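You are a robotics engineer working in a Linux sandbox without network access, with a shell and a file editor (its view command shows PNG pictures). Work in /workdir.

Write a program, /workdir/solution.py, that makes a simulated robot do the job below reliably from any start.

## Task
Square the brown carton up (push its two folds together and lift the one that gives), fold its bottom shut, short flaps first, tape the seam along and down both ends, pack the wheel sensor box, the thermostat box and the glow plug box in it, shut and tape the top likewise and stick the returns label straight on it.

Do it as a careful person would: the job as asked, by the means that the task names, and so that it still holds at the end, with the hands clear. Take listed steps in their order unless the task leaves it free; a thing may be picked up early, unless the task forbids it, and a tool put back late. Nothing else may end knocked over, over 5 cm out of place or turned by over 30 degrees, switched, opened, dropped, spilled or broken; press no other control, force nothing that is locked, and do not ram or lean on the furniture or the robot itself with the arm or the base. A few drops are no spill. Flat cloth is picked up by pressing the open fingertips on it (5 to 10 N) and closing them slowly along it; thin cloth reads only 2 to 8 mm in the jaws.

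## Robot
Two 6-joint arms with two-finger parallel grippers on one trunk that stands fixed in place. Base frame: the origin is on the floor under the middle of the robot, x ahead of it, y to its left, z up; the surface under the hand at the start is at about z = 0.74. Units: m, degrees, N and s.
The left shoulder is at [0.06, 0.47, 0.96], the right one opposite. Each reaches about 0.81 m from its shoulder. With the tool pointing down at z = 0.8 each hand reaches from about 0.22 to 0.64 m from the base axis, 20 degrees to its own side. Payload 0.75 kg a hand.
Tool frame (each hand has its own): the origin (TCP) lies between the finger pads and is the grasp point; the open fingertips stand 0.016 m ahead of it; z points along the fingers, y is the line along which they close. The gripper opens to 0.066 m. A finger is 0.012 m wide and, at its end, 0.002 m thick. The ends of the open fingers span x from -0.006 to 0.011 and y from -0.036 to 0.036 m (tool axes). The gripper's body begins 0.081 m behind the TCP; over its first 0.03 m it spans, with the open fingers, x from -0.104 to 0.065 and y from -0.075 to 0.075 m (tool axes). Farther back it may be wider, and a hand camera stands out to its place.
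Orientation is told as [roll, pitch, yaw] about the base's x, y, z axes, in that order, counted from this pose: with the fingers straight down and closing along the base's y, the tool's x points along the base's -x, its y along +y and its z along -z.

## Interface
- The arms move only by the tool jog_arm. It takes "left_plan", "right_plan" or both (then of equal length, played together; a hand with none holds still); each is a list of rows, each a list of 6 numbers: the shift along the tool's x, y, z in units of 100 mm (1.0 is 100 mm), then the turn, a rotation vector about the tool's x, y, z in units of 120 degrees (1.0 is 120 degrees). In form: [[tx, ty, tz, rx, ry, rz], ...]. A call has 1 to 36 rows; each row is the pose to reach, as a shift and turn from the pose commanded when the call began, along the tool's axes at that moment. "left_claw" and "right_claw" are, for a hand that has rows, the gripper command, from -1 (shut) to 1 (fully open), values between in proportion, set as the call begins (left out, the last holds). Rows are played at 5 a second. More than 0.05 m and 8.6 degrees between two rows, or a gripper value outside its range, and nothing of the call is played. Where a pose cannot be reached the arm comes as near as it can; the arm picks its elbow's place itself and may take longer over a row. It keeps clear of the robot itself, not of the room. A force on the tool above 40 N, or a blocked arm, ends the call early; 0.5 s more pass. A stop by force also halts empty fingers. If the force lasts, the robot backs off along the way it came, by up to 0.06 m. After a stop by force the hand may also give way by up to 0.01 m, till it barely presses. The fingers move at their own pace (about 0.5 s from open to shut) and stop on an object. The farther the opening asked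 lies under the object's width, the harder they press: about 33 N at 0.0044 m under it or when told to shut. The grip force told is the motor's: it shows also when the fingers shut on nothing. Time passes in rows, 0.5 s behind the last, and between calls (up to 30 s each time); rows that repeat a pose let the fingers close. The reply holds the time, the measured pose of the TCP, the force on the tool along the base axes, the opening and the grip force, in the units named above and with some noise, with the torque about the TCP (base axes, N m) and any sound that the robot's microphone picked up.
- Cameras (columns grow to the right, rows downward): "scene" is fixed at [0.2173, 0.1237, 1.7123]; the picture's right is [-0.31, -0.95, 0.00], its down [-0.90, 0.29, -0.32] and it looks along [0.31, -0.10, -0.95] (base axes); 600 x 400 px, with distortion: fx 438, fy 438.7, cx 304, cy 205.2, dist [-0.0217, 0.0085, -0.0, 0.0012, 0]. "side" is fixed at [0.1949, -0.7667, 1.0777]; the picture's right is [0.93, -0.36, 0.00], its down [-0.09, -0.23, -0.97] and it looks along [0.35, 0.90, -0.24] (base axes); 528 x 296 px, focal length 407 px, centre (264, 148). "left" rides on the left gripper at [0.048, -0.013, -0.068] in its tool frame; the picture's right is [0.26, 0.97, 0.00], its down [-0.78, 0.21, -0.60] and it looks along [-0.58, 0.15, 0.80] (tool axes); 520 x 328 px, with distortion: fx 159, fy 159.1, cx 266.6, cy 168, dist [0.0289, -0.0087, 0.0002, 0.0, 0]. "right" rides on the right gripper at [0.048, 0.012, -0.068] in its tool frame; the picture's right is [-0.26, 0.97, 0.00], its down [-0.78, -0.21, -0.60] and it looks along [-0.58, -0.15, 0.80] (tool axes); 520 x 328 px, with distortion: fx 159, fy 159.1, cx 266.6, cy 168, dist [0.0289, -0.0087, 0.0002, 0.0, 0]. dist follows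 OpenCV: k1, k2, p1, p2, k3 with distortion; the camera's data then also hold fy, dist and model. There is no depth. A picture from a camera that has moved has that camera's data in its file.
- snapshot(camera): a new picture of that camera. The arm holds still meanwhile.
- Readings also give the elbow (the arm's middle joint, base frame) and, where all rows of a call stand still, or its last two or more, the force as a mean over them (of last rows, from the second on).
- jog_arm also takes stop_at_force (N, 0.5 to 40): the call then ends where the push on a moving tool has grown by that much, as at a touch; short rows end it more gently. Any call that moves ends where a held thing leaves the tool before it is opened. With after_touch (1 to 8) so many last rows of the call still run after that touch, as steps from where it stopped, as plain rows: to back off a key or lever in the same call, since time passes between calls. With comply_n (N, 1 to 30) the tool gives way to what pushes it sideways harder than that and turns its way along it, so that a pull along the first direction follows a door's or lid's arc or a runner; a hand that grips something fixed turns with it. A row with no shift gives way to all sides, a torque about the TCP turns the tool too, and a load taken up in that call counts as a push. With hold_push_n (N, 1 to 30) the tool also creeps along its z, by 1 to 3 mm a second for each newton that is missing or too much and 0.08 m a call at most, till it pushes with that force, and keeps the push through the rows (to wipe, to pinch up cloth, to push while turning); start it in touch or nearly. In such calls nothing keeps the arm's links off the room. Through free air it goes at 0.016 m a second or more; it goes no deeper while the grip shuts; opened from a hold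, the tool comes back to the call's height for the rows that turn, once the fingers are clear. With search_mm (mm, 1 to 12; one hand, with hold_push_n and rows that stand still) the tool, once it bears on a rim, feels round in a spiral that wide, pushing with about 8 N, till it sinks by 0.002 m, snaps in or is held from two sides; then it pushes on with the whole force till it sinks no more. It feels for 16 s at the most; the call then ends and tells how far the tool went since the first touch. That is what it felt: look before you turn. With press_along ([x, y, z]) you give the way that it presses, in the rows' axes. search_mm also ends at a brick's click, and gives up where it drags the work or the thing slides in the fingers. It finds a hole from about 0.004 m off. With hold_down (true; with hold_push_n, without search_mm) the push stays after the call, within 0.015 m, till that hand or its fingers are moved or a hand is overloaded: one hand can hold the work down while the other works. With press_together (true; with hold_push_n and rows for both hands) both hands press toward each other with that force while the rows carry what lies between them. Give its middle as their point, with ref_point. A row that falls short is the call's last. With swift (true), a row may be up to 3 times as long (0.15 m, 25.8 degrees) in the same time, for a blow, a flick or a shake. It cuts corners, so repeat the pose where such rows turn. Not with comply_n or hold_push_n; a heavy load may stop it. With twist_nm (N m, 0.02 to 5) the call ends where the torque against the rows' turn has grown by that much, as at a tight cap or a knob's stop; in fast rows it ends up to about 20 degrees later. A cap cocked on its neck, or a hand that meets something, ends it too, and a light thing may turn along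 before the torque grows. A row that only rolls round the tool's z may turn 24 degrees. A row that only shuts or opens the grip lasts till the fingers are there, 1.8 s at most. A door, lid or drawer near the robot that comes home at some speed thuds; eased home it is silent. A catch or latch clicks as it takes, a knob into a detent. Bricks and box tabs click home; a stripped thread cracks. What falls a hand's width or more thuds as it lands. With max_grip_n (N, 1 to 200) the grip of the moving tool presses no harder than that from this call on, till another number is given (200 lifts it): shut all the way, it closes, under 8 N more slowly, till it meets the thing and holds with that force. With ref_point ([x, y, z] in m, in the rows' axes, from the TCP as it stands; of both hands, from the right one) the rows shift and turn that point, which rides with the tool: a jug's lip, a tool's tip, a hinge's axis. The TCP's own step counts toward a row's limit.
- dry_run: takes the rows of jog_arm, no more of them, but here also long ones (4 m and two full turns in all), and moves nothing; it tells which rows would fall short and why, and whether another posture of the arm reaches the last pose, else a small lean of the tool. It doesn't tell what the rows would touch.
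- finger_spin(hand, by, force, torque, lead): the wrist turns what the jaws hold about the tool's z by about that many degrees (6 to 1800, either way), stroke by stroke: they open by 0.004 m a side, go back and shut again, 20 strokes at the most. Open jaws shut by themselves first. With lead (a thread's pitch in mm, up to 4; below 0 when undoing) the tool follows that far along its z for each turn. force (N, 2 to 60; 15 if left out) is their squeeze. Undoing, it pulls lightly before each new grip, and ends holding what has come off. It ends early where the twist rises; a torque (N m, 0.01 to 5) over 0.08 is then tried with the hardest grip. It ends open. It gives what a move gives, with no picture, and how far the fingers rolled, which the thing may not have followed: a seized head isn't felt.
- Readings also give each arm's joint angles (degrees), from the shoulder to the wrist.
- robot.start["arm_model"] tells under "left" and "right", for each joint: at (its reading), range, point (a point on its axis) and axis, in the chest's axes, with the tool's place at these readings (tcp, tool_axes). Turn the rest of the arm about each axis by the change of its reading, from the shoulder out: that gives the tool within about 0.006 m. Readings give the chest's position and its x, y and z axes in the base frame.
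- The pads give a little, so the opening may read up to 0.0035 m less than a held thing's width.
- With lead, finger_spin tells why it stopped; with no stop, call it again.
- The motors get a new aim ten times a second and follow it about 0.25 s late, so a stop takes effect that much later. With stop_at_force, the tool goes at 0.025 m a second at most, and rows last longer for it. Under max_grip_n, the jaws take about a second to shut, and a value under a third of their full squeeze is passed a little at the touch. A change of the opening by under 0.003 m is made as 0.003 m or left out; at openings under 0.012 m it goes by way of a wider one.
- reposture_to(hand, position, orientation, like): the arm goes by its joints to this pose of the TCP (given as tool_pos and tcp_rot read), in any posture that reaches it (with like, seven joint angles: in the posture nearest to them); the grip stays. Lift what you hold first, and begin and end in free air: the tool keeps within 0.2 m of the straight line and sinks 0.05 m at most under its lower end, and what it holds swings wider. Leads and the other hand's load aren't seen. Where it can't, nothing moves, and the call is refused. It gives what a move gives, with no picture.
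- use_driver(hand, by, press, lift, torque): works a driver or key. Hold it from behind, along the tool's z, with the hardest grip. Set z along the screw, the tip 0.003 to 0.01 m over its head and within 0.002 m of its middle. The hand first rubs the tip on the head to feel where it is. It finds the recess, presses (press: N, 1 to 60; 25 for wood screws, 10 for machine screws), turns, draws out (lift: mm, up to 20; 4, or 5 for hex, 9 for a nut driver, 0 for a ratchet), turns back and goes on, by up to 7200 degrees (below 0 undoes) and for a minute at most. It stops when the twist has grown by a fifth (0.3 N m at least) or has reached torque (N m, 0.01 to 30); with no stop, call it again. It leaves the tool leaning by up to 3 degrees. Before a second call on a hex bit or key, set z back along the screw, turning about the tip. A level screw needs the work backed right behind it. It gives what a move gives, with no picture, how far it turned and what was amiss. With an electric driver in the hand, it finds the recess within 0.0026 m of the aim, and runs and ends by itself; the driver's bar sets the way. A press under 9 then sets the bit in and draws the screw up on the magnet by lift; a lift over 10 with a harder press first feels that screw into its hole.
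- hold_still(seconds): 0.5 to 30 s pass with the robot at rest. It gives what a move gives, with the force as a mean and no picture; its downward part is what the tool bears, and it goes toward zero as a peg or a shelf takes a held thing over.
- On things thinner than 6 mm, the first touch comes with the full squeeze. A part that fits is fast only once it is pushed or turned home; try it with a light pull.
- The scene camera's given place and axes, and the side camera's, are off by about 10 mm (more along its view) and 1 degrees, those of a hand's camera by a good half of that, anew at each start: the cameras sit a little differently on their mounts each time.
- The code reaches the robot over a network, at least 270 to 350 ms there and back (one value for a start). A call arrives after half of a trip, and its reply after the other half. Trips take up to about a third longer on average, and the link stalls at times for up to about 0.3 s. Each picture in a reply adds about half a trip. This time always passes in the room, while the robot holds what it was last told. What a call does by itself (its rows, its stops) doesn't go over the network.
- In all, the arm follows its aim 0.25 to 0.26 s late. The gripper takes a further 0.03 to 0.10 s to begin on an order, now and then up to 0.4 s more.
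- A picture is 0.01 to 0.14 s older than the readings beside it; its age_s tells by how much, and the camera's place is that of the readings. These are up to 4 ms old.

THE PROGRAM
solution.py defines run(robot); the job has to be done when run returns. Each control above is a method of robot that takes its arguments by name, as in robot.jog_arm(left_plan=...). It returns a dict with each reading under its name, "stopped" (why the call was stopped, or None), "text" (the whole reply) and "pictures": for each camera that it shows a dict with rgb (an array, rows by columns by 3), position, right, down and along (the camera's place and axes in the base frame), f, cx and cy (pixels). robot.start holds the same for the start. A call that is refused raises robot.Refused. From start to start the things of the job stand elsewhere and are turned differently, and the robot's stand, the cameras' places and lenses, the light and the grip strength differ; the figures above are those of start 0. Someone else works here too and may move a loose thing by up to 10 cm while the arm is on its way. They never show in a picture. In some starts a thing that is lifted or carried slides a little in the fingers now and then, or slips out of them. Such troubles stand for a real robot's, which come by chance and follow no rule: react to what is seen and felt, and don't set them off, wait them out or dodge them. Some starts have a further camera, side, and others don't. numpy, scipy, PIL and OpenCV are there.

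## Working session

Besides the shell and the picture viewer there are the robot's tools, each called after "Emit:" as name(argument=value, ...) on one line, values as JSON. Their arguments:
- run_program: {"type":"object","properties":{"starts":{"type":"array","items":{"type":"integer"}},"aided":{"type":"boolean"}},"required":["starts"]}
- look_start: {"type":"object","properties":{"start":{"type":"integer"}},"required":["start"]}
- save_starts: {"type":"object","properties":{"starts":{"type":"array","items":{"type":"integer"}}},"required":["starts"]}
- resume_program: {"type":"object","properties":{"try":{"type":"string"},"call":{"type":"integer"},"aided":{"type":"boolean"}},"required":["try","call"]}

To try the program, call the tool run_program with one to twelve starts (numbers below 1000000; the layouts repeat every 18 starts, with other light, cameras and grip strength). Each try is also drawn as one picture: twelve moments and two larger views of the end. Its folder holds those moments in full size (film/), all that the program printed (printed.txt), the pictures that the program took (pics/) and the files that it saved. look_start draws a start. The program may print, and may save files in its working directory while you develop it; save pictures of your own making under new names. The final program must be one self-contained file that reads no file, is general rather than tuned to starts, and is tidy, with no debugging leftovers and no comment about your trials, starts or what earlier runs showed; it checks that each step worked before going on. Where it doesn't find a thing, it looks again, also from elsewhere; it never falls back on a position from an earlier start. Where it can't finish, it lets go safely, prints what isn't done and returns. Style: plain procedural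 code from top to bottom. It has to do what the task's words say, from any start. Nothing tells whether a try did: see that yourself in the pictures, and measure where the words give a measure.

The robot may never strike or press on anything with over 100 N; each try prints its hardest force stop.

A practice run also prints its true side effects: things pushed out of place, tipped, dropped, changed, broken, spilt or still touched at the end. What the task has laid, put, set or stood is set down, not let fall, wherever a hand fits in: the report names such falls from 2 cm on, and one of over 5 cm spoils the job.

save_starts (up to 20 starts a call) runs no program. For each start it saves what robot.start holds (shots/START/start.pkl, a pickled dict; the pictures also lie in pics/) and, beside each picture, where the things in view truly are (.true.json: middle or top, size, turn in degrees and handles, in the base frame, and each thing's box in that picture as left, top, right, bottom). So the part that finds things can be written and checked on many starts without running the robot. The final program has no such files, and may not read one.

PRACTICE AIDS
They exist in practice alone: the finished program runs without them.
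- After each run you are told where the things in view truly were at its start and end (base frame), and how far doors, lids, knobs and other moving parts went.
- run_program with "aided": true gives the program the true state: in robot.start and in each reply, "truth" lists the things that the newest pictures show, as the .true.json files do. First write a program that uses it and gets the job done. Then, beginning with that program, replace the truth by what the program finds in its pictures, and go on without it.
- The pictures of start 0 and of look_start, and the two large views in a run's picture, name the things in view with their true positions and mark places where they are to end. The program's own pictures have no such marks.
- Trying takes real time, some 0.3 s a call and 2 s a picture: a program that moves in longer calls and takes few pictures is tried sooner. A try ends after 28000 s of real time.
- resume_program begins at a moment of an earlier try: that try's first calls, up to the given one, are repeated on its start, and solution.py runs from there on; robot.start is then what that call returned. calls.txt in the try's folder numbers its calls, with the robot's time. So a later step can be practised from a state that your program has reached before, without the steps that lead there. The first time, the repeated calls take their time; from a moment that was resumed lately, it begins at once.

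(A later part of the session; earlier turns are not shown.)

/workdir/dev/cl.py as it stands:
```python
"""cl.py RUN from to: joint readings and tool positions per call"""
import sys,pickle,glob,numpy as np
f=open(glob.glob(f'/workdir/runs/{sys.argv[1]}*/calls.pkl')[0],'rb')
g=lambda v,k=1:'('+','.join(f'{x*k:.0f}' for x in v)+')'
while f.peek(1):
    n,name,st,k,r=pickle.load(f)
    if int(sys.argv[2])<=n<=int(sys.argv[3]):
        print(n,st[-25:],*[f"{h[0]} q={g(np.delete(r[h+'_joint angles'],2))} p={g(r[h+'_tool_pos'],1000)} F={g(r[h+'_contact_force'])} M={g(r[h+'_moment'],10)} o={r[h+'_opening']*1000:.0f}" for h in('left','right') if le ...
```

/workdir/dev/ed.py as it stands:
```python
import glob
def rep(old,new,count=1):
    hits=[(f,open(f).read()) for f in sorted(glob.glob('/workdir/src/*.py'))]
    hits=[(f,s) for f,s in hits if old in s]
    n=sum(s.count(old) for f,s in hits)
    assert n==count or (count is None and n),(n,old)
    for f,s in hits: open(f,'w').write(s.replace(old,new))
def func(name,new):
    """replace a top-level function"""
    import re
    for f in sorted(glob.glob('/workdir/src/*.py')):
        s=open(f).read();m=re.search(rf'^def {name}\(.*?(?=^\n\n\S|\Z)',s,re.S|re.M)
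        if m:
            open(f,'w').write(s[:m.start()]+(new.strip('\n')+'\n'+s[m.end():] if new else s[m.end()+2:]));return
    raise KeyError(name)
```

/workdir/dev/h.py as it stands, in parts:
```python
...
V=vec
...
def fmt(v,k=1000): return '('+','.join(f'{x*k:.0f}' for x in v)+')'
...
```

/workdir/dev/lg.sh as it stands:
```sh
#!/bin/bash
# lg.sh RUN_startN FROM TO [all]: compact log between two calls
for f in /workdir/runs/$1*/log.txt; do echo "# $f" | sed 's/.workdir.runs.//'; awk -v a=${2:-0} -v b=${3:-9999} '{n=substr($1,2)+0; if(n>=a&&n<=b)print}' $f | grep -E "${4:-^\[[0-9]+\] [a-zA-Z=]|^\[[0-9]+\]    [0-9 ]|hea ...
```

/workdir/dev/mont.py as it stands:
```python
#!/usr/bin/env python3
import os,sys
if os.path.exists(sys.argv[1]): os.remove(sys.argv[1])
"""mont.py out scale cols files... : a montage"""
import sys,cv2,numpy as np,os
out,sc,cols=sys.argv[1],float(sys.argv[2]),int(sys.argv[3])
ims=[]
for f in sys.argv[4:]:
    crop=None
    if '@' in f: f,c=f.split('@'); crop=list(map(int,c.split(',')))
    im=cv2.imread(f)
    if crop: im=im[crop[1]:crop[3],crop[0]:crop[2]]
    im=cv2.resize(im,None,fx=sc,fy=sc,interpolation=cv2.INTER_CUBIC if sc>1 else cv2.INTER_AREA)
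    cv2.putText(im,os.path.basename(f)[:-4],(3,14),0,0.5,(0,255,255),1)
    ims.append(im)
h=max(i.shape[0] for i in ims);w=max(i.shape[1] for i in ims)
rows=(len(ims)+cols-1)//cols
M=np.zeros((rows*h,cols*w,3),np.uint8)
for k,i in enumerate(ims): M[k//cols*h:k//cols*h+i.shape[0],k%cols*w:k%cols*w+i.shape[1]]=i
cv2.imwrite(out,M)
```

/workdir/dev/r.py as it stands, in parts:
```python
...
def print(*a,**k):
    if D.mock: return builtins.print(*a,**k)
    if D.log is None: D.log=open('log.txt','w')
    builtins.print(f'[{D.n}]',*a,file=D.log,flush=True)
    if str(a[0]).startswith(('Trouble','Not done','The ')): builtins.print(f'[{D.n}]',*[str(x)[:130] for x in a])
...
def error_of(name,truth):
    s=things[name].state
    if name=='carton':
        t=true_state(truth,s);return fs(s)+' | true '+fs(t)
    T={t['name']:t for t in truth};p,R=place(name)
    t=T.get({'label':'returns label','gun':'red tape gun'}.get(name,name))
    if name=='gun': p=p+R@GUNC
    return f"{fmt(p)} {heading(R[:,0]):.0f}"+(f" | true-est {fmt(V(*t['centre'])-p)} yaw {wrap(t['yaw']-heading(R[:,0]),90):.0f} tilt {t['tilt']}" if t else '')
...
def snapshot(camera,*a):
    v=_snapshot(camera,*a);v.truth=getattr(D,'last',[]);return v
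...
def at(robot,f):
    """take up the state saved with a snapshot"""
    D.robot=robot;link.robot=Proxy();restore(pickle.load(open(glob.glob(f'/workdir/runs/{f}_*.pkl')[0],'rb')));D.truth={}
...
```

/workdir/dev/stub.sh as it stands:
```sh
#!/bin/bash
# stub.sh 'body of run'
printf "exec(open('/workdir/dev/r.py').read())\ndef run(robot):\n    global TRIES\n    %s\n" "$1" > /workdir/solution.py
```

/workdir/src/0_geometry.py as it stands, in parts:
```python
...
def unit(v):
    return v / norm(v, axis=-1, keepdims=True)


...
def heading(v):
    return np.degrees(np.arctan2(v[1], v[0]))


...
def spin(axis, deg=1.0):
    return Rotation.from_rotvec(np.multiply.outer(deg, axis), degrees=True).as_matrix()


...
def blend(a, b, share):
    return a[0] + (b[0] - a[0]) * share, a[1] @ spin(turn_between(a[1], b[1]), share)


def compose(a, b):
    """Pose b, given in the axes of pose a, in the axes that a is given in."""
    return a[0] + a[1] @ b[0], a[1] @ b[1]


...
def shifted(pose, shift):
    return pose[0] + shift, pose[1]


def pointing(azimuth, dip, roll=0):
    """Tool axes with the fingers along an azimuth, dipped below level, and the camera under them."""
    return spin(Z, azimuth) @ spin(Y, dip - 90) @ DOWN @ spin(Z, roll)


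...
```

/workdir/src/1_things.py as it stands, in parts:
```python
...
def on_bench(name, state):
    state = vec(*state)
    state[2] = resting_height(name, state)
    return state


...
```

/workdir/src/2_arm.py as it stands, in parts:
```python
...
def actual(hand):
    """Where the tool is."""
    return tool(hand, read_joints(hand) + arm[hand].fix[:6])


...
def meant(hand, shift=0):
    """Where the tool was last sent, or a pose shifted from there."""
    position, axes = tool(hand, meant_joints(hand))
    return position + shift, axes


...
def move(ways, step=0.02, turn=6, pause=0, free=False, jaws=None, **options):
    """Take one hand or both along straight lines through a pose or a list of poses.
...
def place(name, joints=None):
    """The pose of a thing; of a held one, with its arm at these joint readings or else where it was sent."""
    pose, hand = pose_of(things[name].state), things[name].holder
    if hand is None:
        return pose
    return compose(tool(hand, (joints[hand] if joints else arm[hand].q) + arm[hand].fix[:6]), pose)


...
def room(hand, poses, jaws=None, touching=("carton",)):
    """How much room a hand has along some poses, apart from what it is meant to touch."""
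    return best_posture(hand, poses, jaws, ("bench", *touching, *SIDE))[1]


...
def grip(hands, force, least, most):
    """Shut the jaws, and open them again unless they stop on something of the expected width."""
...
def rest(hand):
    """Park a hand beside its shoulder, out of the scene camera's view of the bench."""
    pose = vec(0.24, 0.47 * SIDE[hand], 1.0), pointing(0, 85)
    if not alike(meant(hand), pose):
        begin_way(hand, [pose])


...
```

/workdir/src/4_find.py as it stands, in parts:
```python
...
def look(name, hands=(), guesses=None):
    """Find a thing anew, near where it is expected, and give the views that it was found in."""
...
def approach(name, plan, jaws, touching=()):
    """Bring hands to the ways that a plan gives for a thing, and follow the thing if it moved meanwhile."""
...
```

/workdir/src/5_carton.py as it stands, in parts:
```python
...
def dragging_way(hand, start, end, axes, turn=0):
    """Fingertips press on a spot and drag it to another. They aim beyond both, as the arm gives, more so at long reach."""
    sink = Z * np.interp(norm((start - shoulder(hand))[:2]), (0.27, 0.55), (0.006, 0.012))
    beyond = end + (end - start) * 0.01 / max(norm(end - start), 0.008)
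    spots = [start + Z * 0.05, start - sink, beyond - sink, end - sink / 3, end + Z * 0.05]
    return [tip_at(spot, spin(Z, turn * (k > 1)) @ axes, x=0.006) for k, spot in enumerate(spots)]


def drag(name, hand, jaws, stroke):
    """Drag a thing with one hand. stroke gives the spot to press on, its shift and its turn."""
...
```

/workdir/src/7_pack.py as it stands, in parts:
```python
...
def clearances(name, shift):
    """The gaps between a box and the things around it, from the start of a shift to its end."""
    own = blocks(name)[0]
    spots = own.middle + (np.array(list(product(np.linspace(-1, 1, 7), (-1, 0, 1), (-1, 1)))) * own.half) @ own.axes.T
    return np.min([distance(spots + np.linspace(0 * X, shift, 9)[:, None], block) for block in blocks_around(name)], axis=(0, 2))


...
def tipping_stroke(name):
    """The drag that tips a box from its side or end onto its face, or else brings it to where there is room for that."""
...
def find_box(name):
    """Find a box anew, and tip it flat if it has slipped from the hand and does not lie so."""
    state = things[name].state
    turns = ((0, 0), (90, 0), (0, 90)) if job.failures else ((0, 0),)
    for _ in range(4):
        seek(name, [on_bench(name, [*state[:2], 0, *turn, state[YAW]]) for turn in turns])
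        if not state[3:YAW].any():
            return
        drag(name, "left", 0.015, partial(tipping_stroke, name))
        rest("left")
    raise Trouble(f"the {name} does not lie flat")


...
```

```bash
cd /workdir && dev/lg.sh 107_start264 0 324 | cut -c1-100; python3 dev/cl.py 107_start264 0 324 | grep -B1 "drag:[0-9]* " | cut -c1-90; R=runs/107_start264; python3 dev/mont.py v/a.png 1.3 2 $R/s312_scene.png $R/s313_left.png
```

```text
# 107_start264/log.txt
[296] carton s 0.82 (437,-48,792) 0 360 36 88 1/0/-1/0 | true (437,-51,792) 0 360 36 88 1/0/0/1
[297] wheel sensor s 0.81 (526,270,766) 73 | true-est (-0,-3,0) yaw -1 tilt 90
[301] wheel sensor sl 0.81 (526,270,766) 72 | true-est (-0,-3,0) yaw -0 tilt 90
[304] wheel sensor s 0.85 (514,218,766) 74 | true-est (-0,-4,0) yaw -0 tilt 90
[307] wheel sensor sl 0.84 (514,218,766) 74 | true-est (-0,-4,0) yaw -0 tilt 90
[310] wheel sensor s 0.85 (513,218,766) 74 | true-est (-1,-3,0) yaw -0 tilt 90
[313] wheel sensor sl 0.80 (513,218,766) 74 | true-est (-1,-3,0) yaw -0 tilt 90
[316] wheel sensor s 0.85 (514,217,766) 74 | true-est (-0,-3,0) yaw -0 tilt 90
[319] wheel sensor sl 0.85 (515,217,766) 74 | true-est (-1,-3,0) yaw -0 tilt 90
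[321] raised at pack:199>find_box:62
[321] == cp t321 t=820
[324] state (437,-48,792) 0 360 36 88 1/0/-1/0 | true (436,-52,792) 0 360 36 88
[324] Trouble while packing the wheel sensor: the wheel sensor box does not lie flat.
299 :122>travel:360>swing:182 l q=(23,21,106,2,21,1) p=(526,266,871) F=(7,-4,-3) M=(1,2,-0
302 k:199>find_box:60>drag:73 l q=(30,23,104,-6,22,14) p=(507,220,862) F=(-1,-0,-5) M=(-1,
--
305 :122>travel:360>swing:182 l q=(28,23,103,2,23,1) p=(514,222,864) F=(-6,2,2) M=(1,2,-0)
308 k:199>find_box:60>drag:73 l q=(28,32,88,2,29,-1) p=(564,201,861) F=(-0,1,-5) M=(-1,-2,
--
311 :122>travel:360>swing:182 l q=(28,24,102,3,23,-0) p=(517,218,861) F=(-5,3,1) M=(1,2,-0
314 k:199>find_box:60>drag:73 l q=(28,31,89,2,29,-1) p=(561,204,864) F=(1,2,-5) M=(-1,-2,0
--
317 :122>travel:360>swing:182 l q=(29,24,102,2,23,1) p=(514,214,864) F=(-6,3,2) M=(1,2,-0)
320 k:199>find_box:60>drag:73 l q=(27,32,89,3,29,-2) p=(563,205,861) F=(0,0,-5) M=(-1,-2,0
```

View /workdir/v/a.png

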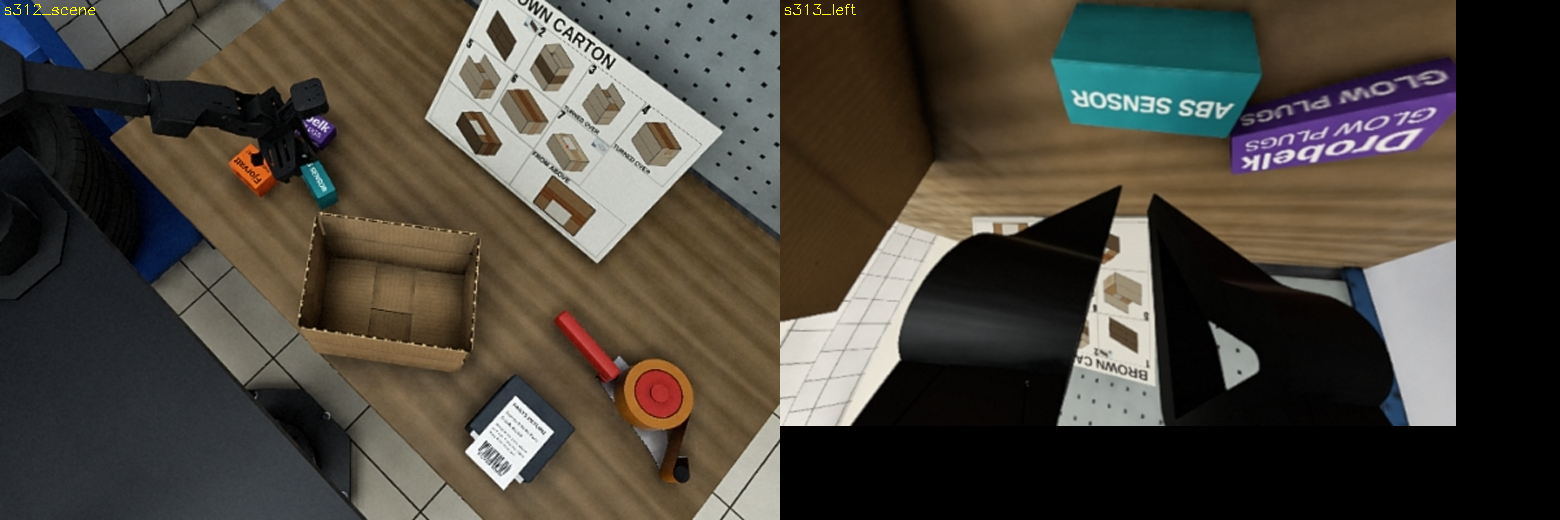

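```bash
cd /workdir && cat > solution.py <<'E'
exec(open('/workdir/dev/r.py').read())
def run(robot):
    at(robot,'107_start264/s313');name='wheel sensor box'
    for back,far,low in ((0,1,0),(.012,1.5,0),(.03,2,.004)):
        look(name,['left'],[on_bench(name,[*things[name].state[:2],0,t,0,74]) for t in (0,90)])
        if not things[name].state[3]: break
        spot,shift,_=tipping_stroke(name);spot-=unit(shift)*back+Z*low
        way=dragging_way('left',spot,spot+shift*far,meant('left')[1]);print('way',fmt(spot),fmt(shift),meant('left')[1][:,2])
        move({'left':way[0]},free=True)
        for p in [way[1],*[blend(way[1],way[2],k/5) for k in (1,2,3,4,5)],way[3],way[4],way[0]]:
            move({'left':p},step=.008);v=snapshot('left');a=actual('left');print('at',fmt(a[0]+a[1]@V(.006,0,.016)),fmt(link.now['left_contact_force'],1),error_of(name,v.truth))
E
```

```text
(no output)
```

Emit:
resume_program(try="107_start264", call=313, aided=true)

```text
start 264: the program ran to its end; ended at 866 s after 63 calls; force stops 0; side effects: none; picture: runs/108_start264/film.png
truly, at the start (base frame, m): wheel sensor box middle [0.428, 0.38, 0.758], turned -163.0 degrees; brown carton inside top [0.435, 0.065, 0.828], turned -90.0 degrees; thermostat box middle [0.455, 0.254, 0.76], turned 81.0 degrees; glow plug box middle [0.575, 0.259, 0.754], turned -76.0 degrees; returns label middle [0.405, -0.33, 0.815], turned -90.0 degrees; brown carton back bottom flap middle [0.386, -0.105, 0.752], turned to 0.0 degrees (shut 90.0, open 0.0); brown carton right bottom flap middle [0.39, -0.14, 0.745], turned to -0.0 degrees (shut 90.0, open 0.0); brown carton back wall middle [0.48, -0.105, 0.752], turned to 178.0 degrees (shut 90.0, open 0.0);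 brown carton front bottom flap middle [0.386, 0.065, 0.742], turned to 0.0 degrees (shut 90.0, open 0.0); brown carton left bottom flap middle [0.39, 0.1, 0.749], turned to 0.0 degrees (shut 90.0, open 0.0); label feeder middle [0.431, -0.33, 0.777], turned -90.0 degrees; brown carton back top flap middle [0.574, -0.105, 0.752], turned to 0.0 degrees (shut 90.0, open 0.0); brown carton left wall middle [0.48, 0.1, 0.749], turned to 2.0 degrees (shut 90.0, open 0.0); brown carton front top flap middle [0.574, 0.065, 0.742], turned to 0.0 degrees (shut 90.0, open 0.0); brown carton left top flap middle [0.57, 0.1, 0.749], turned to 0.0 degrees (shut 90.0, open 0.0)
truly, at the end (base frame, m): brown carton middle [0.505, 0.002, 0.792], turned -54.0 degrees; wheel sensor box middle [0.71, 0.15, 0.766], turned -111.0 degrees; brown carton inside top [0.435, -0.049, 0.748], turned -54.0 degrees; thermostat box middle [0.448, 0.311, 0.76], turned 91.0 degrees; glow plug box middle [0.582, 0.32, 0.754], turned -82.0 degrees; returns label middle [0.405, -0.33, 0.815], turned -90.0 degrees; brown carton front top flap middle [0.505, 0.002, 0.886], turned to 0.5 degrees (shut 90.0, open 0.0); brown carton left top flap middle [0.365, 0.047, 0.882], turned to 0.5 degrees (shut 90.0, open 0.0); brown carton left wall middle [0.365, 0.047, 0.792], turned to 88.1 degrees (shut 90.0, open 0.0); brown carton front bottom flap middle [0.47, -0.023, 0.742], turned to 90.1 degrees (shut 90.0, open 0.0); brown carton left bottom flap middle [0.391, 0.013, 0.746], turned to 89.9 degrees (shut 90.0, open 0.0); label feeder middle [0.431, -0.33, 0.777], turned -90.0 degrees; brown carton right bottom flap middle [0.482, -0.116, 0.746], turned to 89.9 degrees (shut 90.0, open 0.0); brown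 carton back bottom flap middle [0.403, -0.079, 0.742], turned to 90.2 degrees (shut 90.0, open 0.0); brown carton right top flap middle [0.508, -0.15, 0.882], turned to 0.4 degrees (shut 90.0, open 0.0); carton leaflet middle [0.849, -0.04, 0.873], turned -90.0 degrees
truly, parts that move: brown carton back bottom flap turns from 90 (shut) to 0 (open) degrees: 0 at the start, 0 to 90.2 on the way, 90.2 at the end; brown carton right bottom flap turns from 90 (shut) to 0 (open) degrees: -0 at the start, -0 to 89.9 on the way, 89.9 at the end; brown carton back wall turns from 90 (shut) to 0 (open) degrees: 178 at the start, 91.9 to 178 on the way, 91.9 at the end; brown carton front bottom flap turns from 90 (shut) to 0 (open) degrees: 0 at the start, 0 to 90.1 on the way, 90.1 at the end; brown carton left bottom flap turns from 90 (shut) to 0 (open) degrees: 0 at the start, 0 to 89.9 on the way, 89.9 at the end; brown carton back top flap turns from 90 (shut) to 0 (open) degrees: 0 at the start, 0 to 0.4 on the way, 0.4 at the end; brown carton left wall turns from 90 (shut) to 0 (open) degrees: 2 at the start, 2 to 88.1 on the way, 88.1 at the end; brown carton front top flap turns from 90 (shut) to 0 (open) degrees: 0 at the start, 0 to 0.5 on the way, 0.5 at the end
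```

```bash
cd /workdir && dev/lg.sh 108_start264 0 999 | cut -c1-110
```

```text
# 108_start264/log.txt
[315] wheel sensor sl 0.79 (513,218,766) 74 | true-est (-1,-3,0) yaw -0 tilt 90
[315] way (517,217,792) (48,-14,0) [ 0.4368 -0.2462 -0.8652]
[318] at (519,214,793) (-6,3,16) (513,218,766) 74 | true-est (2,-4,1) yaw -0 tilt 95
[320] at (533,210,794) (-4,3,10) (513,218,766) 74 | true-est (7,-6,3) yaw -0 tilt 104
[322] at (544,207,791) (-5,2,8) (513,218,766) 74 | true-est (7,-6,3) yaw -0 tilt 104
[324] at (549,206,781) (-8,3,2) (513,218,766) 74 | true-est (-1,-3,0) yaw -0 tilt 90
[326] at (561,204,781) (-8,4,2) (513,218,766) 74 | true-est (-1,-3,0) yaw -0 tilt 90
[328] at (571,201,781) (-8,4,2) (513,218,766) 74 | true-est (-1,-3,0) yaw -0 tilt 90
[330] at (563,203,789) (9,-4,-4) (513,218,766) 74 | true-est (-1,-3,0) yaw -0 tilt 90
[332] at (564,203,842) (1,0,-5) (513,218,766) 74 | true-est (-1,-3,0) yaw -0 tilt 90
[334] at (515,217,842) (8,-4,-2) (513,218,766) 74 | true-est (-1,-3,0) yaw -0 tilt 90
[336] wheel sensor sl 0.84 (512,218,766) 74 | true-est (-0,-3,0) yaw -0 tilt 90
[336] way (505,220,792) (48,-13,0) [ 0.4368 -0.2462 -0.8652]
[339] at (506,217,792) (-10,4,17) (512,218,766) 74 | true-est (4,-6,0) yaw -0 tilt 90
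[341] at (524,212,792) (-10,4,12) (512,218,766) 74 | true-est (22,-12,0) yaw -0 tilt 90
[343] at (540,207,792) (-9,4,13) (512,218,766) 74 | true-est (38,-17,0) yaw -1 tilt 90
[345] at (556,202,792) (-10,4,11) (512,218,766) 74 | true-est (55,-22,0) yaw -1 tilt 90
[347] at (572,198,792) (-10,4,10) (512,218,766) 74 | true-est (70,-26,0) yaw -1 tilt 90
[349] at (589,193,792) (-11,4,10) (512,218,766) 74 | true-est (87,-31,0) yaw -1 tilt 90
[351] at (577,197,793) (8,-6,-1) (512,218,766) 74 | true-est (89,-31,0) yaw -1 tilt 90
[353] at (577,198,841) (0,1,-5) (512,218,766) 74 | true-est (89,-31,0) yaw -1 tilt 90
[355] at (505,219,842) (8,-4,-2) (512,218,766) 74 | true-est (89,-31,0) yaw -1 tilt 90
[357] wheel sensor sl 0.89 (602,190,766) 74 | true-est (-1,-3,0) yaw -1 tilt 90
[357] way (577,198,788) (48,-14,0) [ 0.4368 -0.2462 -0.8652]
[360] at (581,196,787) (-7,3,12) (602,190,766) 74 | true-est (2,-5,0) yaw -1 tilt 90
[362] at (602,188,787) (-10,4,9) (602,190,766) 74 | true-est (24,-13,0) yaw -1 tilt 90
[364] at (623,182,787) (-11,5,8) (602,190,766) 74 | true-est (44,-20,0) yaw -2 tilt 90
[366] at (645,175,787) (-12,4,7) (602,190,766) 74 | true-est (66,-26,0) yaw -2 tilt 90
[368] at (666,170,787) (-12,6,6) (602,190,766) 74 | true-est (87,-33,0) yaw -4 tilt 90
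[370] at (687,163,787) (-16,7,6) (602,190,766) 74 | true-est (108,-40,0) yaw -5 tilt 90
[372] at (675,167,784) (16,-8,-3) (602,190,766) 74 | true-est (108,-40,0) yaw -5 tilt 90
[374] at (674,167,838) (1,-0,-4) (602,190,766) 74 | true-est (108,-40,0) yaw -5 tilt 90
[376] at (579,197,838) (10,-5,-2) (602,190,766) 74 | true-est (108,-40,0) yaw -5 tilt 90
```

```bash
cd /workdir && cat > /tmp/e.py <<'E'
import sys;sys.path.insert(0,'/workdir/dev')
from ed import *
func('tipping_stroke','''
def tip_flat(name):
    """Pinch a box that stands on a side or an end, slide it to where there is room, and lean it over till it lies down."""
    def plan():
        (middle, axes), found = place(name), []
        for far, out, turn in product((0, 0.05, -0.05, 0.1, -0.1), (axes[:, 2], -axes[:, 2]), (90, -90)):
            along, edge = np.cross(Z, out), vec(*middle[:2], BENCH) + out * thickness / 2
            pinch = Z * (2 * (middle[2] - BENCH) - 0.006) - out * thickness / 2, pointing(heading(out) + turn, 75)
            arc = [compose((edge + along * far, spin(along, angle)), pinch) for angle in range(0, 51, 10)]
            way = [shifted(pinch, edge + Z * 0.05), shifted(pinch, edge), *arc, shifted(arc[-1], (out + Z) * 0.03)]
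            space = min(clearances(name, along * far + out * 0.05)[-1], room("left", way, thickness + 0.016, [name]), 0.005)
            found.append((space, way))
        return {"left": max(found, key=lambda pair: pair[0])[1]}

    thickness = BOXES[name][1][2]
    way = approach(name, plan, thickness + 0.016)["left"]
    move({"left": way[:2]}, step=0.005)
    grip(["left"], 10, thickness - 0.006, thickness + 0.004)
    move({"left": way[2:-1]}, step=0.008)
    move({"left": way[-1]}, step=0.005, jaws=thickness + 0.016, free=True)
    things[name].state[:2] = way[-2][0][:2]
    rest("left")
''')
rep('''        drag(name, "left", 0.015, partial(tipping_stroke, name))
        rest("left")
''','''        tip_flat(name)
''')
E
python3 /tmp/e.py; dev/stub.sh "retry(robot,'099_start264','t294',6,9)"
```

```text
(no output)
```

Emit:
resume_program(try="099_start264", call=294, aided=true)

```text
start 264: the program ran to its end; ended at 850 s after 50 calls; force stops 0; side effects: none; picture: runs/109_start264/film.png
truly, at the start (base frame, m): wheel sensor box middle [0.428, 0.38, 0.758], turned -163.0 degrees; brown carton inside top [0.435, 0.065, 0.828], turned -90.0 degrees; thermostat box middle [0.455, 0.254, 0.76], turned 81.0 degrees; glow plug box middle [0.575, 0.259, 0.754], turned -76.0 degrees; returns label middle [0.405, -0.33, 0.815], turned -90.0 degrees; brown carton back bottom flap middle [0.386, -0.105, 0.752], turned to 0.0 degrees (shut 90.0, open 0.0); brown carton right bottom flap middle [0.39, -0.14, 0.745], turned to -0.0 degrees (shut 90.0, open 0.0); brown carton back wall middle [0.48, -0.105, 0.752], turned to 178.0 degrees (shut 90.0, open 0.0); brown carton front bottom flap middle [0.386, 0.065, 0.742], turned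 to 0.0 degrees (shut 90.0, open 0.0); brown carton left bottom flap middle [0.39, 0.1, 0.749], turned to 0.0 degrees (shut 90.0, open 0.0); label feeder middle [0.431, -0.33, 0.777], turned -90.0 degrees; brown carton back top flap middle [0.574, -0.105, 0.752], turned to 0.0 degrees (shut 90.0, open 0.0); brown carton left wall middle [0.48, 0.1, 0.749], turned to 2.0 degrees (shut 90.0, open 0.0); brown carton front top flap middle [0.574, 0.065, 0.742], turned to 0.0 degrees (shut 90.0, open 0.0); brown carton left top flap middle [0.57, 0.1, 0.749], turned to 0.0 degrees (shut 90.0, open 0.0)
truly, at the end (base frame, m): brown carton middle [0.505, 0.002, 0.792], turned -54.0 degrees; wheel sensor box middle [0.45, 0.187, 0.758], turned -113.0 degrees; brown carton inside top [0.435, -0.049, 0.748], turned -54.0 degrees; thermostat box middle [0.448, 0.311, 0.76], turned 91.0 degrees; glow plug box middle [0.582, 0.32, 0.754], turned -82.0 degrees; returns label middle [0.405, -0.33, 0.815], turned -90.0 degrees; brown carton left top flap middle [0.365, 0.047, 0.882], turned to 0.5 degrees (shut 90.0, open 0.0); brown carton left wall middle [0.365, 0.047, 0.792], turned to 88.1 degrees (shut 90.0, open 0.0); brown carton front top flap middle [0.505, 0.002, 0.886], turned to 0.5 degrees (shut 90.0, open 0.0); brown carton left bottom flap middle [0.391, 0.013, 0.746], turned to 89.9 degrees (shut 90.0, open 0.0); brown carton front bottom flap middle [0.47, -0.023, 0.742], turned to 90.1 degrees (shut 90.0, open 0.0); brown carton back top flap middle [0.368, -0.105, 0.886], turned to 0.4 degrees (shut 90.0, open 0.0); brown carton back bottom flap middle [0.403, -0.079, 0.742], turned to 90.2 degrees (shut 90.0, open 0.0); brown carton back wall middle [0.368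, -0.105, 0.792], turned to 91.9 degrees (shut 90.0, open 0.0); brown carton right bottom flap middle [0.482, -0.116, 0.746], turned to 89.9 degrees (shut 90.0, open 0.0); brown carton right top flap middle [0.508, -0.15, 0.882], turned to 0.4 degrees (shut 90.0, open 0.0)
truly, parts that move: brown carton back bottom flap turns from 90 (shut) to 0 (open) degrees: 0 at the start, 0 to 90.2 on the way, 90.2 at the end; brown carton right bottom flap turns from 90 (shut) to 0 (open) degrees: -0 at the start, -0 to 89.9 on the way, 89.9 at the end; brown carton back wall turns from 90 (shut) to 0 (open) degrees: 178 at the start, 91.9 to 178 on the way, 91.9 at the end; brown carton front bottom flap turns from 90 (shut) to 0 (open) degrees: 0 at the start, 0 to 90.1 on the way, 90.1 at the end; brown carton left bottom flap turns from 90 (shut) to 0 (open) degrees: 0 at the start, 0 to 89.9 on the way, 89.9 at the end; brown carton back top flap turns from 90 (shut) to 0 (open) degrees: 0 at the start, 0 to 0.4 on the way, 0.4 at the end; brown carton left wall turns from 90 (shut) to 0 (open) degrees: 2 at the start, 2 to 88.1 on the way, 88.1 at the end; brown carton front top flap turns from 90 (shut) to 0 (open) degrees: 0 at the start, 0 to 0.5 on the way, 0.5 at the end
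[321] Trouble while packing the wheel sensor box: stopped in row 4 (left hand): the held thing left the tool; the commanded pose is now 
[332] Trouble while packing the wheel sensor box: the wheel sensor box is not seen where it should be.
[343] Trouble while packing the wheel sensor box: the wheel sensor box is not seen where it should be.
```

```bash
cd /workdir && dev/lg.sh 109_start264 0 330 | cut -c1-110
```

```text
# 109_start264/log.txt
[296] carton s 0.82 (437,-48,792) 0 360 36 88 1/0/-1/0 | true (437,-51,792) 0 360 36 88 1/0/0/1
[297] wheel sensor s 0.81 (526,270,766) 73 | true-est (-0,-3,0) yaw -1 tilt 90
[303] wheel sensor sl 0.73 (526,269,766) 72 | true-est (0,-2,0) yaw 0 tilt 90
[311] wheel sensor s 0.78 (450,189,758) 68 | true-est (-1,-3,0) yaw -1 tilt 0
[315] wheel sensor sl 0.76 (450,189,758) 67 | true-est (-1,-3,0) yaw 0 tilt 0
[318] . pack:214>take_box:89 lF=(3,-1,2) o=21.6 stopped in row 4 (left hand): the held thing left the tool; th
[318] raised at pack:214>take_box:89
[318] == cp t318 t=805
[321] state (437,-48,792) 0 360 36 88 1/0/-1/0 | true (437,-51,792) 0 360 36 88 1/?/0/1
[321] Trouble while packing the wheel sensor: stopped in row 4 (left hand): the held thing left the tool; the 
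[323] carton s 0.81 (437,-48,792) 0 360 36 88 0/-1/-1/0 | true (437,-51,792) 0 360 36 88 1/?/0/1
[324] wheel sensor s 0.76 (444,174,788) 72 | true-est (6,13,-29) yaw -5 tilt 0
[329] wheel sensor sl FAIL (444,174,788) 72 | true-est (6,13,-29) yaw -5 tilt 0
[329] wheel sensor ls FAIL (444,174,788) 72 | true-est (6,13,-29) yaw -5 tilt 0
[329] raised at pack:210>find_box:72>tip_flat:55>approach:123>look:59
[329] == cp t329 t=823
```

```bash
cd /workdir && wc -l src/*.py && cat src/7_pack.py
```

```text
   92 src/0_geometry.py
   96 src/1_things.py
  417 src/2_arm.py
  234 src/3_sight.py
  169 src/4_find.py
  254 src/5_carton.py
  274 src/6_seal.py
  294 src/7_pack.py
   97 src/8_job.py
 1927 total
# ---------------------------------------------------------------- packing

FLOOR = BENCH + 2 * BOARD
# The boxes lie side by side along the seam: at the near wall, at the far wall, and the last between them.
SLOTS = dict(zip(BOXES, (-1, 1, 0)))


def box_opening(name):
    return min(BOXES[name][1][1] + 0.016, 0.066)


def picking_way(name):
    """The best way to come down on a box, and the room that it has."""
    state, height = things[name].state, BOXES[name][1][2] / 2 + (-0.004 if SLOTS[name] else 0.003)
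    poses = [(state[:3] + Z * height, pointing(state[YAW] + turn, 70)) for turn in (0, 180)]
    ways = [[shifted(pose, Z * 0.055), pose] for pose in poses]
    return max([(way, room("left", way, box_opening(name), [name])) for way in ways], key=lambda pair: pair[1])


def clearances(name, shift):
    """The gaps between a box and the things around it, from the start of a shift to its end."""
    own = blocks(name)[0]
    spots = own.middle + (np.array(list(product(np.linspace(-1, 1, 7), (-1, 0, 1), (-1, 1)))) * own.half) @ own.axes.T
    return np.min([distance(spots + np.linspace(0 * X, shift, 9)[:, None], block) for block in blocks_around(name)], axis=(0, 2))


def freeing_stroke(name):
    """The shortest drag that brings a box to where the hand has reach and room to take it."""
    state, middle = things[name].state, place(name)[0]
    for far, turn in product((0.03, 0.06, 0.09, 0.13, 0.18), range(0, 360, 30)):
        shift = spin(Z, state[YAW] + turn) @ X * far
        clear = clearances(name, shift)
        state[:3] = middle + shift
        good = clear.min() > min(clear[0] - 0.001, 0.005) and state[0] > min(middle[0], 0.37) and picking_way(name)[1] > 0.008
        state[:3] = middle
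        if good:
            return middle + Z * (middle[2] - BENCH) - unit(shift) * 0.006, shift, 0
    raise Trouble(f"there is no way to get at the {name}")


def tip_flat(name):
    """Pinch a box that stands on a side or an end, slide it to where there is room, and lean it over till it lies down."""
    def plan():
        (middle, axes), found = place(name), []
        for far, out, turn in product((0, 0.05, -0.05, 0.1, -0.1), (axes[:, 2], -axes[:, 2]), (90, -90)):
            along, edge = np.cross(Z, out), vec(*middle[:2], BENCH) + out * thickness / 2
            pinch = Z * (2 * (middle[2] - BENCH) - 0.006) - out * thickness / 2, pointing(heading(out) + turn, 75)
            arc = [compose((edge + along * far, spin(along, angle)), pinch) for angle in range(0, 51, 10)]
            way = [shifted(pinch, edge + Z * 0.05), shifted(pinch, edge), *arc, shifted(arc[-1], (out + Z) * 0.03)]
            space = min(clearances(name, along * far + out * 0.05)[-1], room("left", way, thickness + 0.016, [name]), 0.005)
            found.append((space, way))
        return {"left": max(found, key=lambda pair: pair[0])[1]}

    thickness = BOXES[name][1][2]
    way = approach(name, plan, thickness + 0.016)["left"]
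    move({"left": way[:2]}, step=0.005)
    grip(["left"], 10, thickness - 0.006, thickness + 0.004)
    move({"left": way[2:-1]}, step=0.008)
    move({"left": way[-1]}, step=0.005, jaws=thickness + 0.016, free=True)
    things[name].state[:2] = way[-2][0][:2]
    rest("left")


def find_box(name):
    """Find a box anew, and tip it flat if it has slipped from the hand and does not lie so."""
    state = things[name].state
    turns = ((0, 0), (90, 0), (0, 90)) if job.failures else ((0, 0),)
    for _ in range(4):
        seek(name, [on_bench(name, [*state[:2], 0, *turn, state[YAW]]) for turn in turns])
        if not state[3:YAW].any():
            return
        tip_flat(name)
    raise Trouble(f"the {name} does not lie flat")


def take_box(name):
    for _ in range(5):
        way, space = picking_way(name)
        if space < 0.001:
            drag(name, "left", 0.015, partial(freeing_stroke, name))
        else:
            begin_way("left", way, box_opening(name), [name])
        look(name, ["left"])
        way, space = picking_way(name)
        if space > -0.001 and alike(way[0], meant("left")):
            move({"left": way}, step=0.005, jaws=box_opening(name), stop_at_force=22 + 4 * job.failures)
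            grip(["left"], 14, BOXES[name][1][1] - 0.006, BOXES[name][1][1] + 0.004)
            hold("left", name, 1)
            move({"left": shifted(way[0], Z * 0.02)}, free=True)
            return
    raise Trouble(f"the {name} cannot be taken")


def entering_way(hand, pose):
    """The way into the open carton, down to a pose."""
    home = unit((shoulder(hand) - pose[0]) * [1, 1, 0])
    return [shifted(pose, Z * (BENCH + height - pose[0][2]) + home * back) for height, back in ((0.25, 0.05), (0.16, 0))] + [pose]


def in_carton(name):
    """The corners of a box, in the carton's level axes."""
    position, axes = compose(inverse(level_frame(things["carton"].state)), place(name))
    return position + (list(product((-0.5, 0.5), repeat=3)) * BOXES[name][1]) @ axes.T


def middle_gap():
    """From where to where, across the carton, the first two boxes leave room for the third."""
    near, far, _ = BOXES
    return vec(in_carton(near)[:, 0].max(), in_carton(far)[:, 0].min())


def look_inside(names):
    """Look straight down into the carton and find some boxes on its floor."""
    rest("right")
    ways = [[at_carton(vec(0, 0.05, 0.17), pointing(-90, 70, roll))] for roll in (160, -160, 145, -145)]
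    begin_way("left", roomiest("left", ways, 0.066, ()), 0.066, ())
    views = look("carton", ["left"])[1:]
    middle, axes = level_frame(things["carton"].state)
    for name in names:
        x, y, _ = middle + axes[:, 0] * SLOTS[name] * 0.05
        guess = vec(x, y, FLOOR + BOXES[name][1][2] / 2, 0, 0, heading(axes[:, 1]))
        if not locate(views, name, [guess], (0.05, 0.05, 30), 0.33):
            raise Trouble(f"the {name} is not seen in the carton")


def work_inside(hand, spots, dips, roll, lean):
    """Take the shut fingertips through some spots in the carton, leaning so that the hand stays in its middle."""
    def way_at(dip):
        poses = [at_carton(vec(x, y, z), spin(Y, np.clip(-550 * x, -lean, lean)) @ pointing(-90, dip + 200 * y, roll), 0.006)
                 for x, y, z in spots]
        return entering_way(hand, poses[0]) + poses[1:-1] + entering_way(hand, poses[-1])[::-1]

    rest("right" if hand == "left" else "left")
    way = roomiest(hand, map(way_at, dips), 0, ("carton", *BOXES))
    begin_way(hand, way, 0, ("carton", *BOXES))
    move({hand: way[:3]}, step=0.015, free=True)
    move({hand: way[2:-2]}, step=0.006, turn=4)
    move({hand: way[-2:]}, free=True)
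    look_inside(job.placed)


def spread_boxes(width):
    """Push the two packed boxes to the long walls, each near both its ends."""
    look_inside(job.placed)
    for beyond in (0.001, 0.004, 0.008):
        if np.diff(middle_gap()) > width + 0.009:
            return
        spots = [(middle_gap().mean(), 0)]
        for name, along in zip(np.repeat(job.placed, 2), (-0.024, 0.016, 0.012, -0.02)):
            x, y = SLOTS[name] * (WIDE / 2 - BOXES[name][1][1] + beyond), in_carton(name)[:, 1].mean() + along
            spots += [(x / 3, y), (x, y), (x / 3, y)]
        work_inside("left", [(x, y, -0.028) for x, y in spots + [(0, 0)]], (68, 64, 60), roll=0, lean=20)
    if np.diff(middle_gap()) < width + 0.004:
        raise Trouble("there is no room for the last box")


def centre_boxes():
    """Draw the boxes by their ends to the middle of the seam, clear of where the short flaps swing."""
    def overhang(name):
        corners = in_carton(name)
        swept = np.sqrt(FLAP**2 - (SHORT_HINGE - corners[:, 2].max())**2)
        return abs(corners[:, 1]).max() + swept - END - 0.002 * job.failures

    if job.failures:
        look_inside(BOXES)
    for beyond, name in product((0.001, 0.002, 0.004), BOXES):
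        if overhang(name) > -0.003:
            x, y, z = in_carton(name).mean(axis=0).clip(-0.039, 0.039)
            end = np.sign(y) * (BOXES[name][1][0] / 2 + 0.016 - beyond)
            start = end + y + np.sign(y) * 0.007
            down = [(0, np.sign(y) * 0.045, 0.012), (x, start, 0.012), (x, start, z + 0.004)]
            work_inside("right", [*down, (x, end, z + 0.004), *down[::-1]], vec(92, 95, 98) + 4 * np.sign(y),
                        roll=180 * (y < 0), lean=14)
    if max(map(overhang, BOXES)) > 0:
        raise Trouble("a box lies in the way of the short flaps")


def put_in(name):
    """Set the held box down in its slot. Near a wall it is tilted, and the hand dodges round the flap's edge."""
    state, size, side = things[name].state, BOXES[name][1], SLOTS[name]

    def plan():
        middle, axes = level_frame(things["carton"].state)
        spot = middle * [1, 1, 0] + axes @ vec(across + sin(17 * side) * (size[2] / 2 - 0.004), 0.006 if side < 0 else 0.001, 0)
        spot[2] = FLOOR + lift + (size[2] * cos(17 * side) + size[1] * abs(sin(17 * side))) / 2
        poses = [compose((spot, axes @ spin(Y, -17 * side) @ spin(Z, turn)), inverse(pose_of(state))) for turn in (90, -90)]
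        *above, pose = entering_way("left", min(poses, key=lambda pose: pose[1][:, 2] @ axes[:, 1]))
        dodge = [shifted(pose, axes @ vec(-side * x, 0, z)) for x, z in ((0, 0.09), (0.014, 0.068), (0.014, 0.042))]
        return {"left": [*above, *dodge, pose]}

    across, lift, play = (0.028 * side, 0.002, 0.01) if side else (middle_gap().mean(), 0.01, 0.006)
    approach("carton", plan, None, BOXES)
    look_in_hand(name)
    way = plan()["left"]
    move({"left": way[:-1]}, step=0.009, free=not side)
    move({"left": way[-1]}, step=0.009)
    if actual("left")[0][2] > way[-1][0][2] + 0.013:
        move({"left": way[1::-1]}, step=0.012, free=True)
        raise Trouble(f"the {name} does not get down to the carton's floor")
    unhold(name)
    set_jaws(["left"], size[1] + play)
    move({"left": way[1::-1]}, step=0.012, free=True)


def pack(name):
    if not things[name].holder:
        seek("carton")
        to_work()
        rest("right")
        find_box(name)
        if (abs(in_carton(name).mean(axis=0)[:2]) > (FLANK, END)).any():
            if not SLOTS[name]:
                spread_boxes(BOXES[name][1][1])
            take_box(name)
    if things[name].holder:
        put_in(name)
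    look_inside([*job.placed, name])
    job.placed.append(name)


# ---------------------------------------------------------------- the label

def take_label():
    """Pinch the label where it sticks out of the feeder, and draw it off."""
    def plan():
        ways = []
        for azimuth in (90, 100, 70, 50):
            out = max(-0.03 * cos(azimuth), 0.016 * cos(azimuth)) + 0.002 * job.failures
            pose = vec(-0.049 - out, -0.032, 0), pointing(azimuth, 12, 90)
            shifts = [vec(-0.004, -0.04, 0.004), vec(0, -0.012, 0), 0 * X, vec(-0.004, 0, 0.004), vec(0, 0, 0.04), vec(0.04, 0, 0.11)]
            ways.append([compose(place("label"), shifted(pose, shift)) for shift in shifts])
        return {"right": roomiest("right", ways, 0.03, ("label", "feeder"))}

    way = approach("label", plan, 0.03, ["feeder"])["right"]
    move({"right": way[:2]}, step=0.008, free=True)
    move({"right": way[2]}, step=0.005)
    grip(["right"], 200, -1, 0.004)
    hold("right", "label", 0)
    move({"right": way[3:]}, step=0.008, free=True)


def lay_label():
    """Lay the label on the nearer top flap, along the seam, and pin it there while the right fingers slide off it."""
    def lay(height, aside=0.0):
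        pose = vec(-0.042 - aside, -min(height, 0.04)**2 / 0.22, LID + height), spin(Z, -89.3)
        return compose(compose(level_frame(things["carton"].state), pose), pinch)

    def plan():
        spots = [(0.07, 0.03, 0.06), (-0.04, -0.035, 0.03), (-0.04, -0.035, -0.012), (-0.04, -0.035, 0.012),
                 (-0.04, 0, 0.015), (-0.04, 0, -0.012), (-0.04, 0, 0.03)]
        ways = [[at_carton(Z * LID + spot, pointing(azimuth, 52), 0.006) for spot in spots] for azimuth in range(-135, -100, 10)]
        return {"right": [lay(0.1), lay(0.011)], "left": roomiest("left", ways, 0)}

    pinch = inverse(pose_of(things["label"].state))
    set_jaws(["left"], 0)
    pinning = approach("carton", plan, None)["left"]
    move({"right": lay(0.06)}, free=True)
    move({"right": [lay(height) for height in (0.04, 0.03, 0.02, 0.011)]}, step=0.004)
    unhold("label")
    job.placed.append("label")
    move({"left": pinning[:-1]}, step=0.008)
    move({"right": lay(0.015)}, jaws=0.013, pause=3)
    move({"right": [lay(0.015, 0.04), lay(0.05, 0.08)]}, step=0.004, free=True)
    move({"left": pinning[-1]}, step=0.008, free=True)
    rest("right")


def label_on_lid():
    middle, axes = level_frame(things["carton"].state)
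    return vec(*middle + axes @ vec(-0.042, 0, LID), 0, 0, heading(-axes[:, 1]))


def stick_label():
    """Bring the label to the carton and press it on all over."""
    def plan():
        spots = [(-0.05, 0.05), *product(np.linspace(-0.05, 0.05, 7), (0.012, -0.01, 0.012)), (0.05, 0.07)]
        return {"left": [at_carton(vec(-0.042, y, LID + height), pointing(-90, 55), 0.006) for y, height in spots]}

    label = things["label"]
    if not label.holder:
        clear_away()
        seek("carton")
        seek("label", label.home and [vec(*label.home[0], 0, 0, heading(label.home[1][:, 0])), label_on_lid()])
        if label.state[2] < label_on_lid()[2] - 0.01:
            take_label()
    if label.holder:
        lay_label()
    label.state[:] = label_on_lid()
    move(approach("carton", plan, 0.03, ["label"]), step=0.008, free=True)
    set_jaws(["left"], 0.066)
    look("carton", ["left"])
    look("label", ["left"], [label_on_lid()])
    if abs(wrap(label.state[YAW] - label_on_lid()[YAW], 180)) > 5:
        print("The label is stuck on, but askew.")
```

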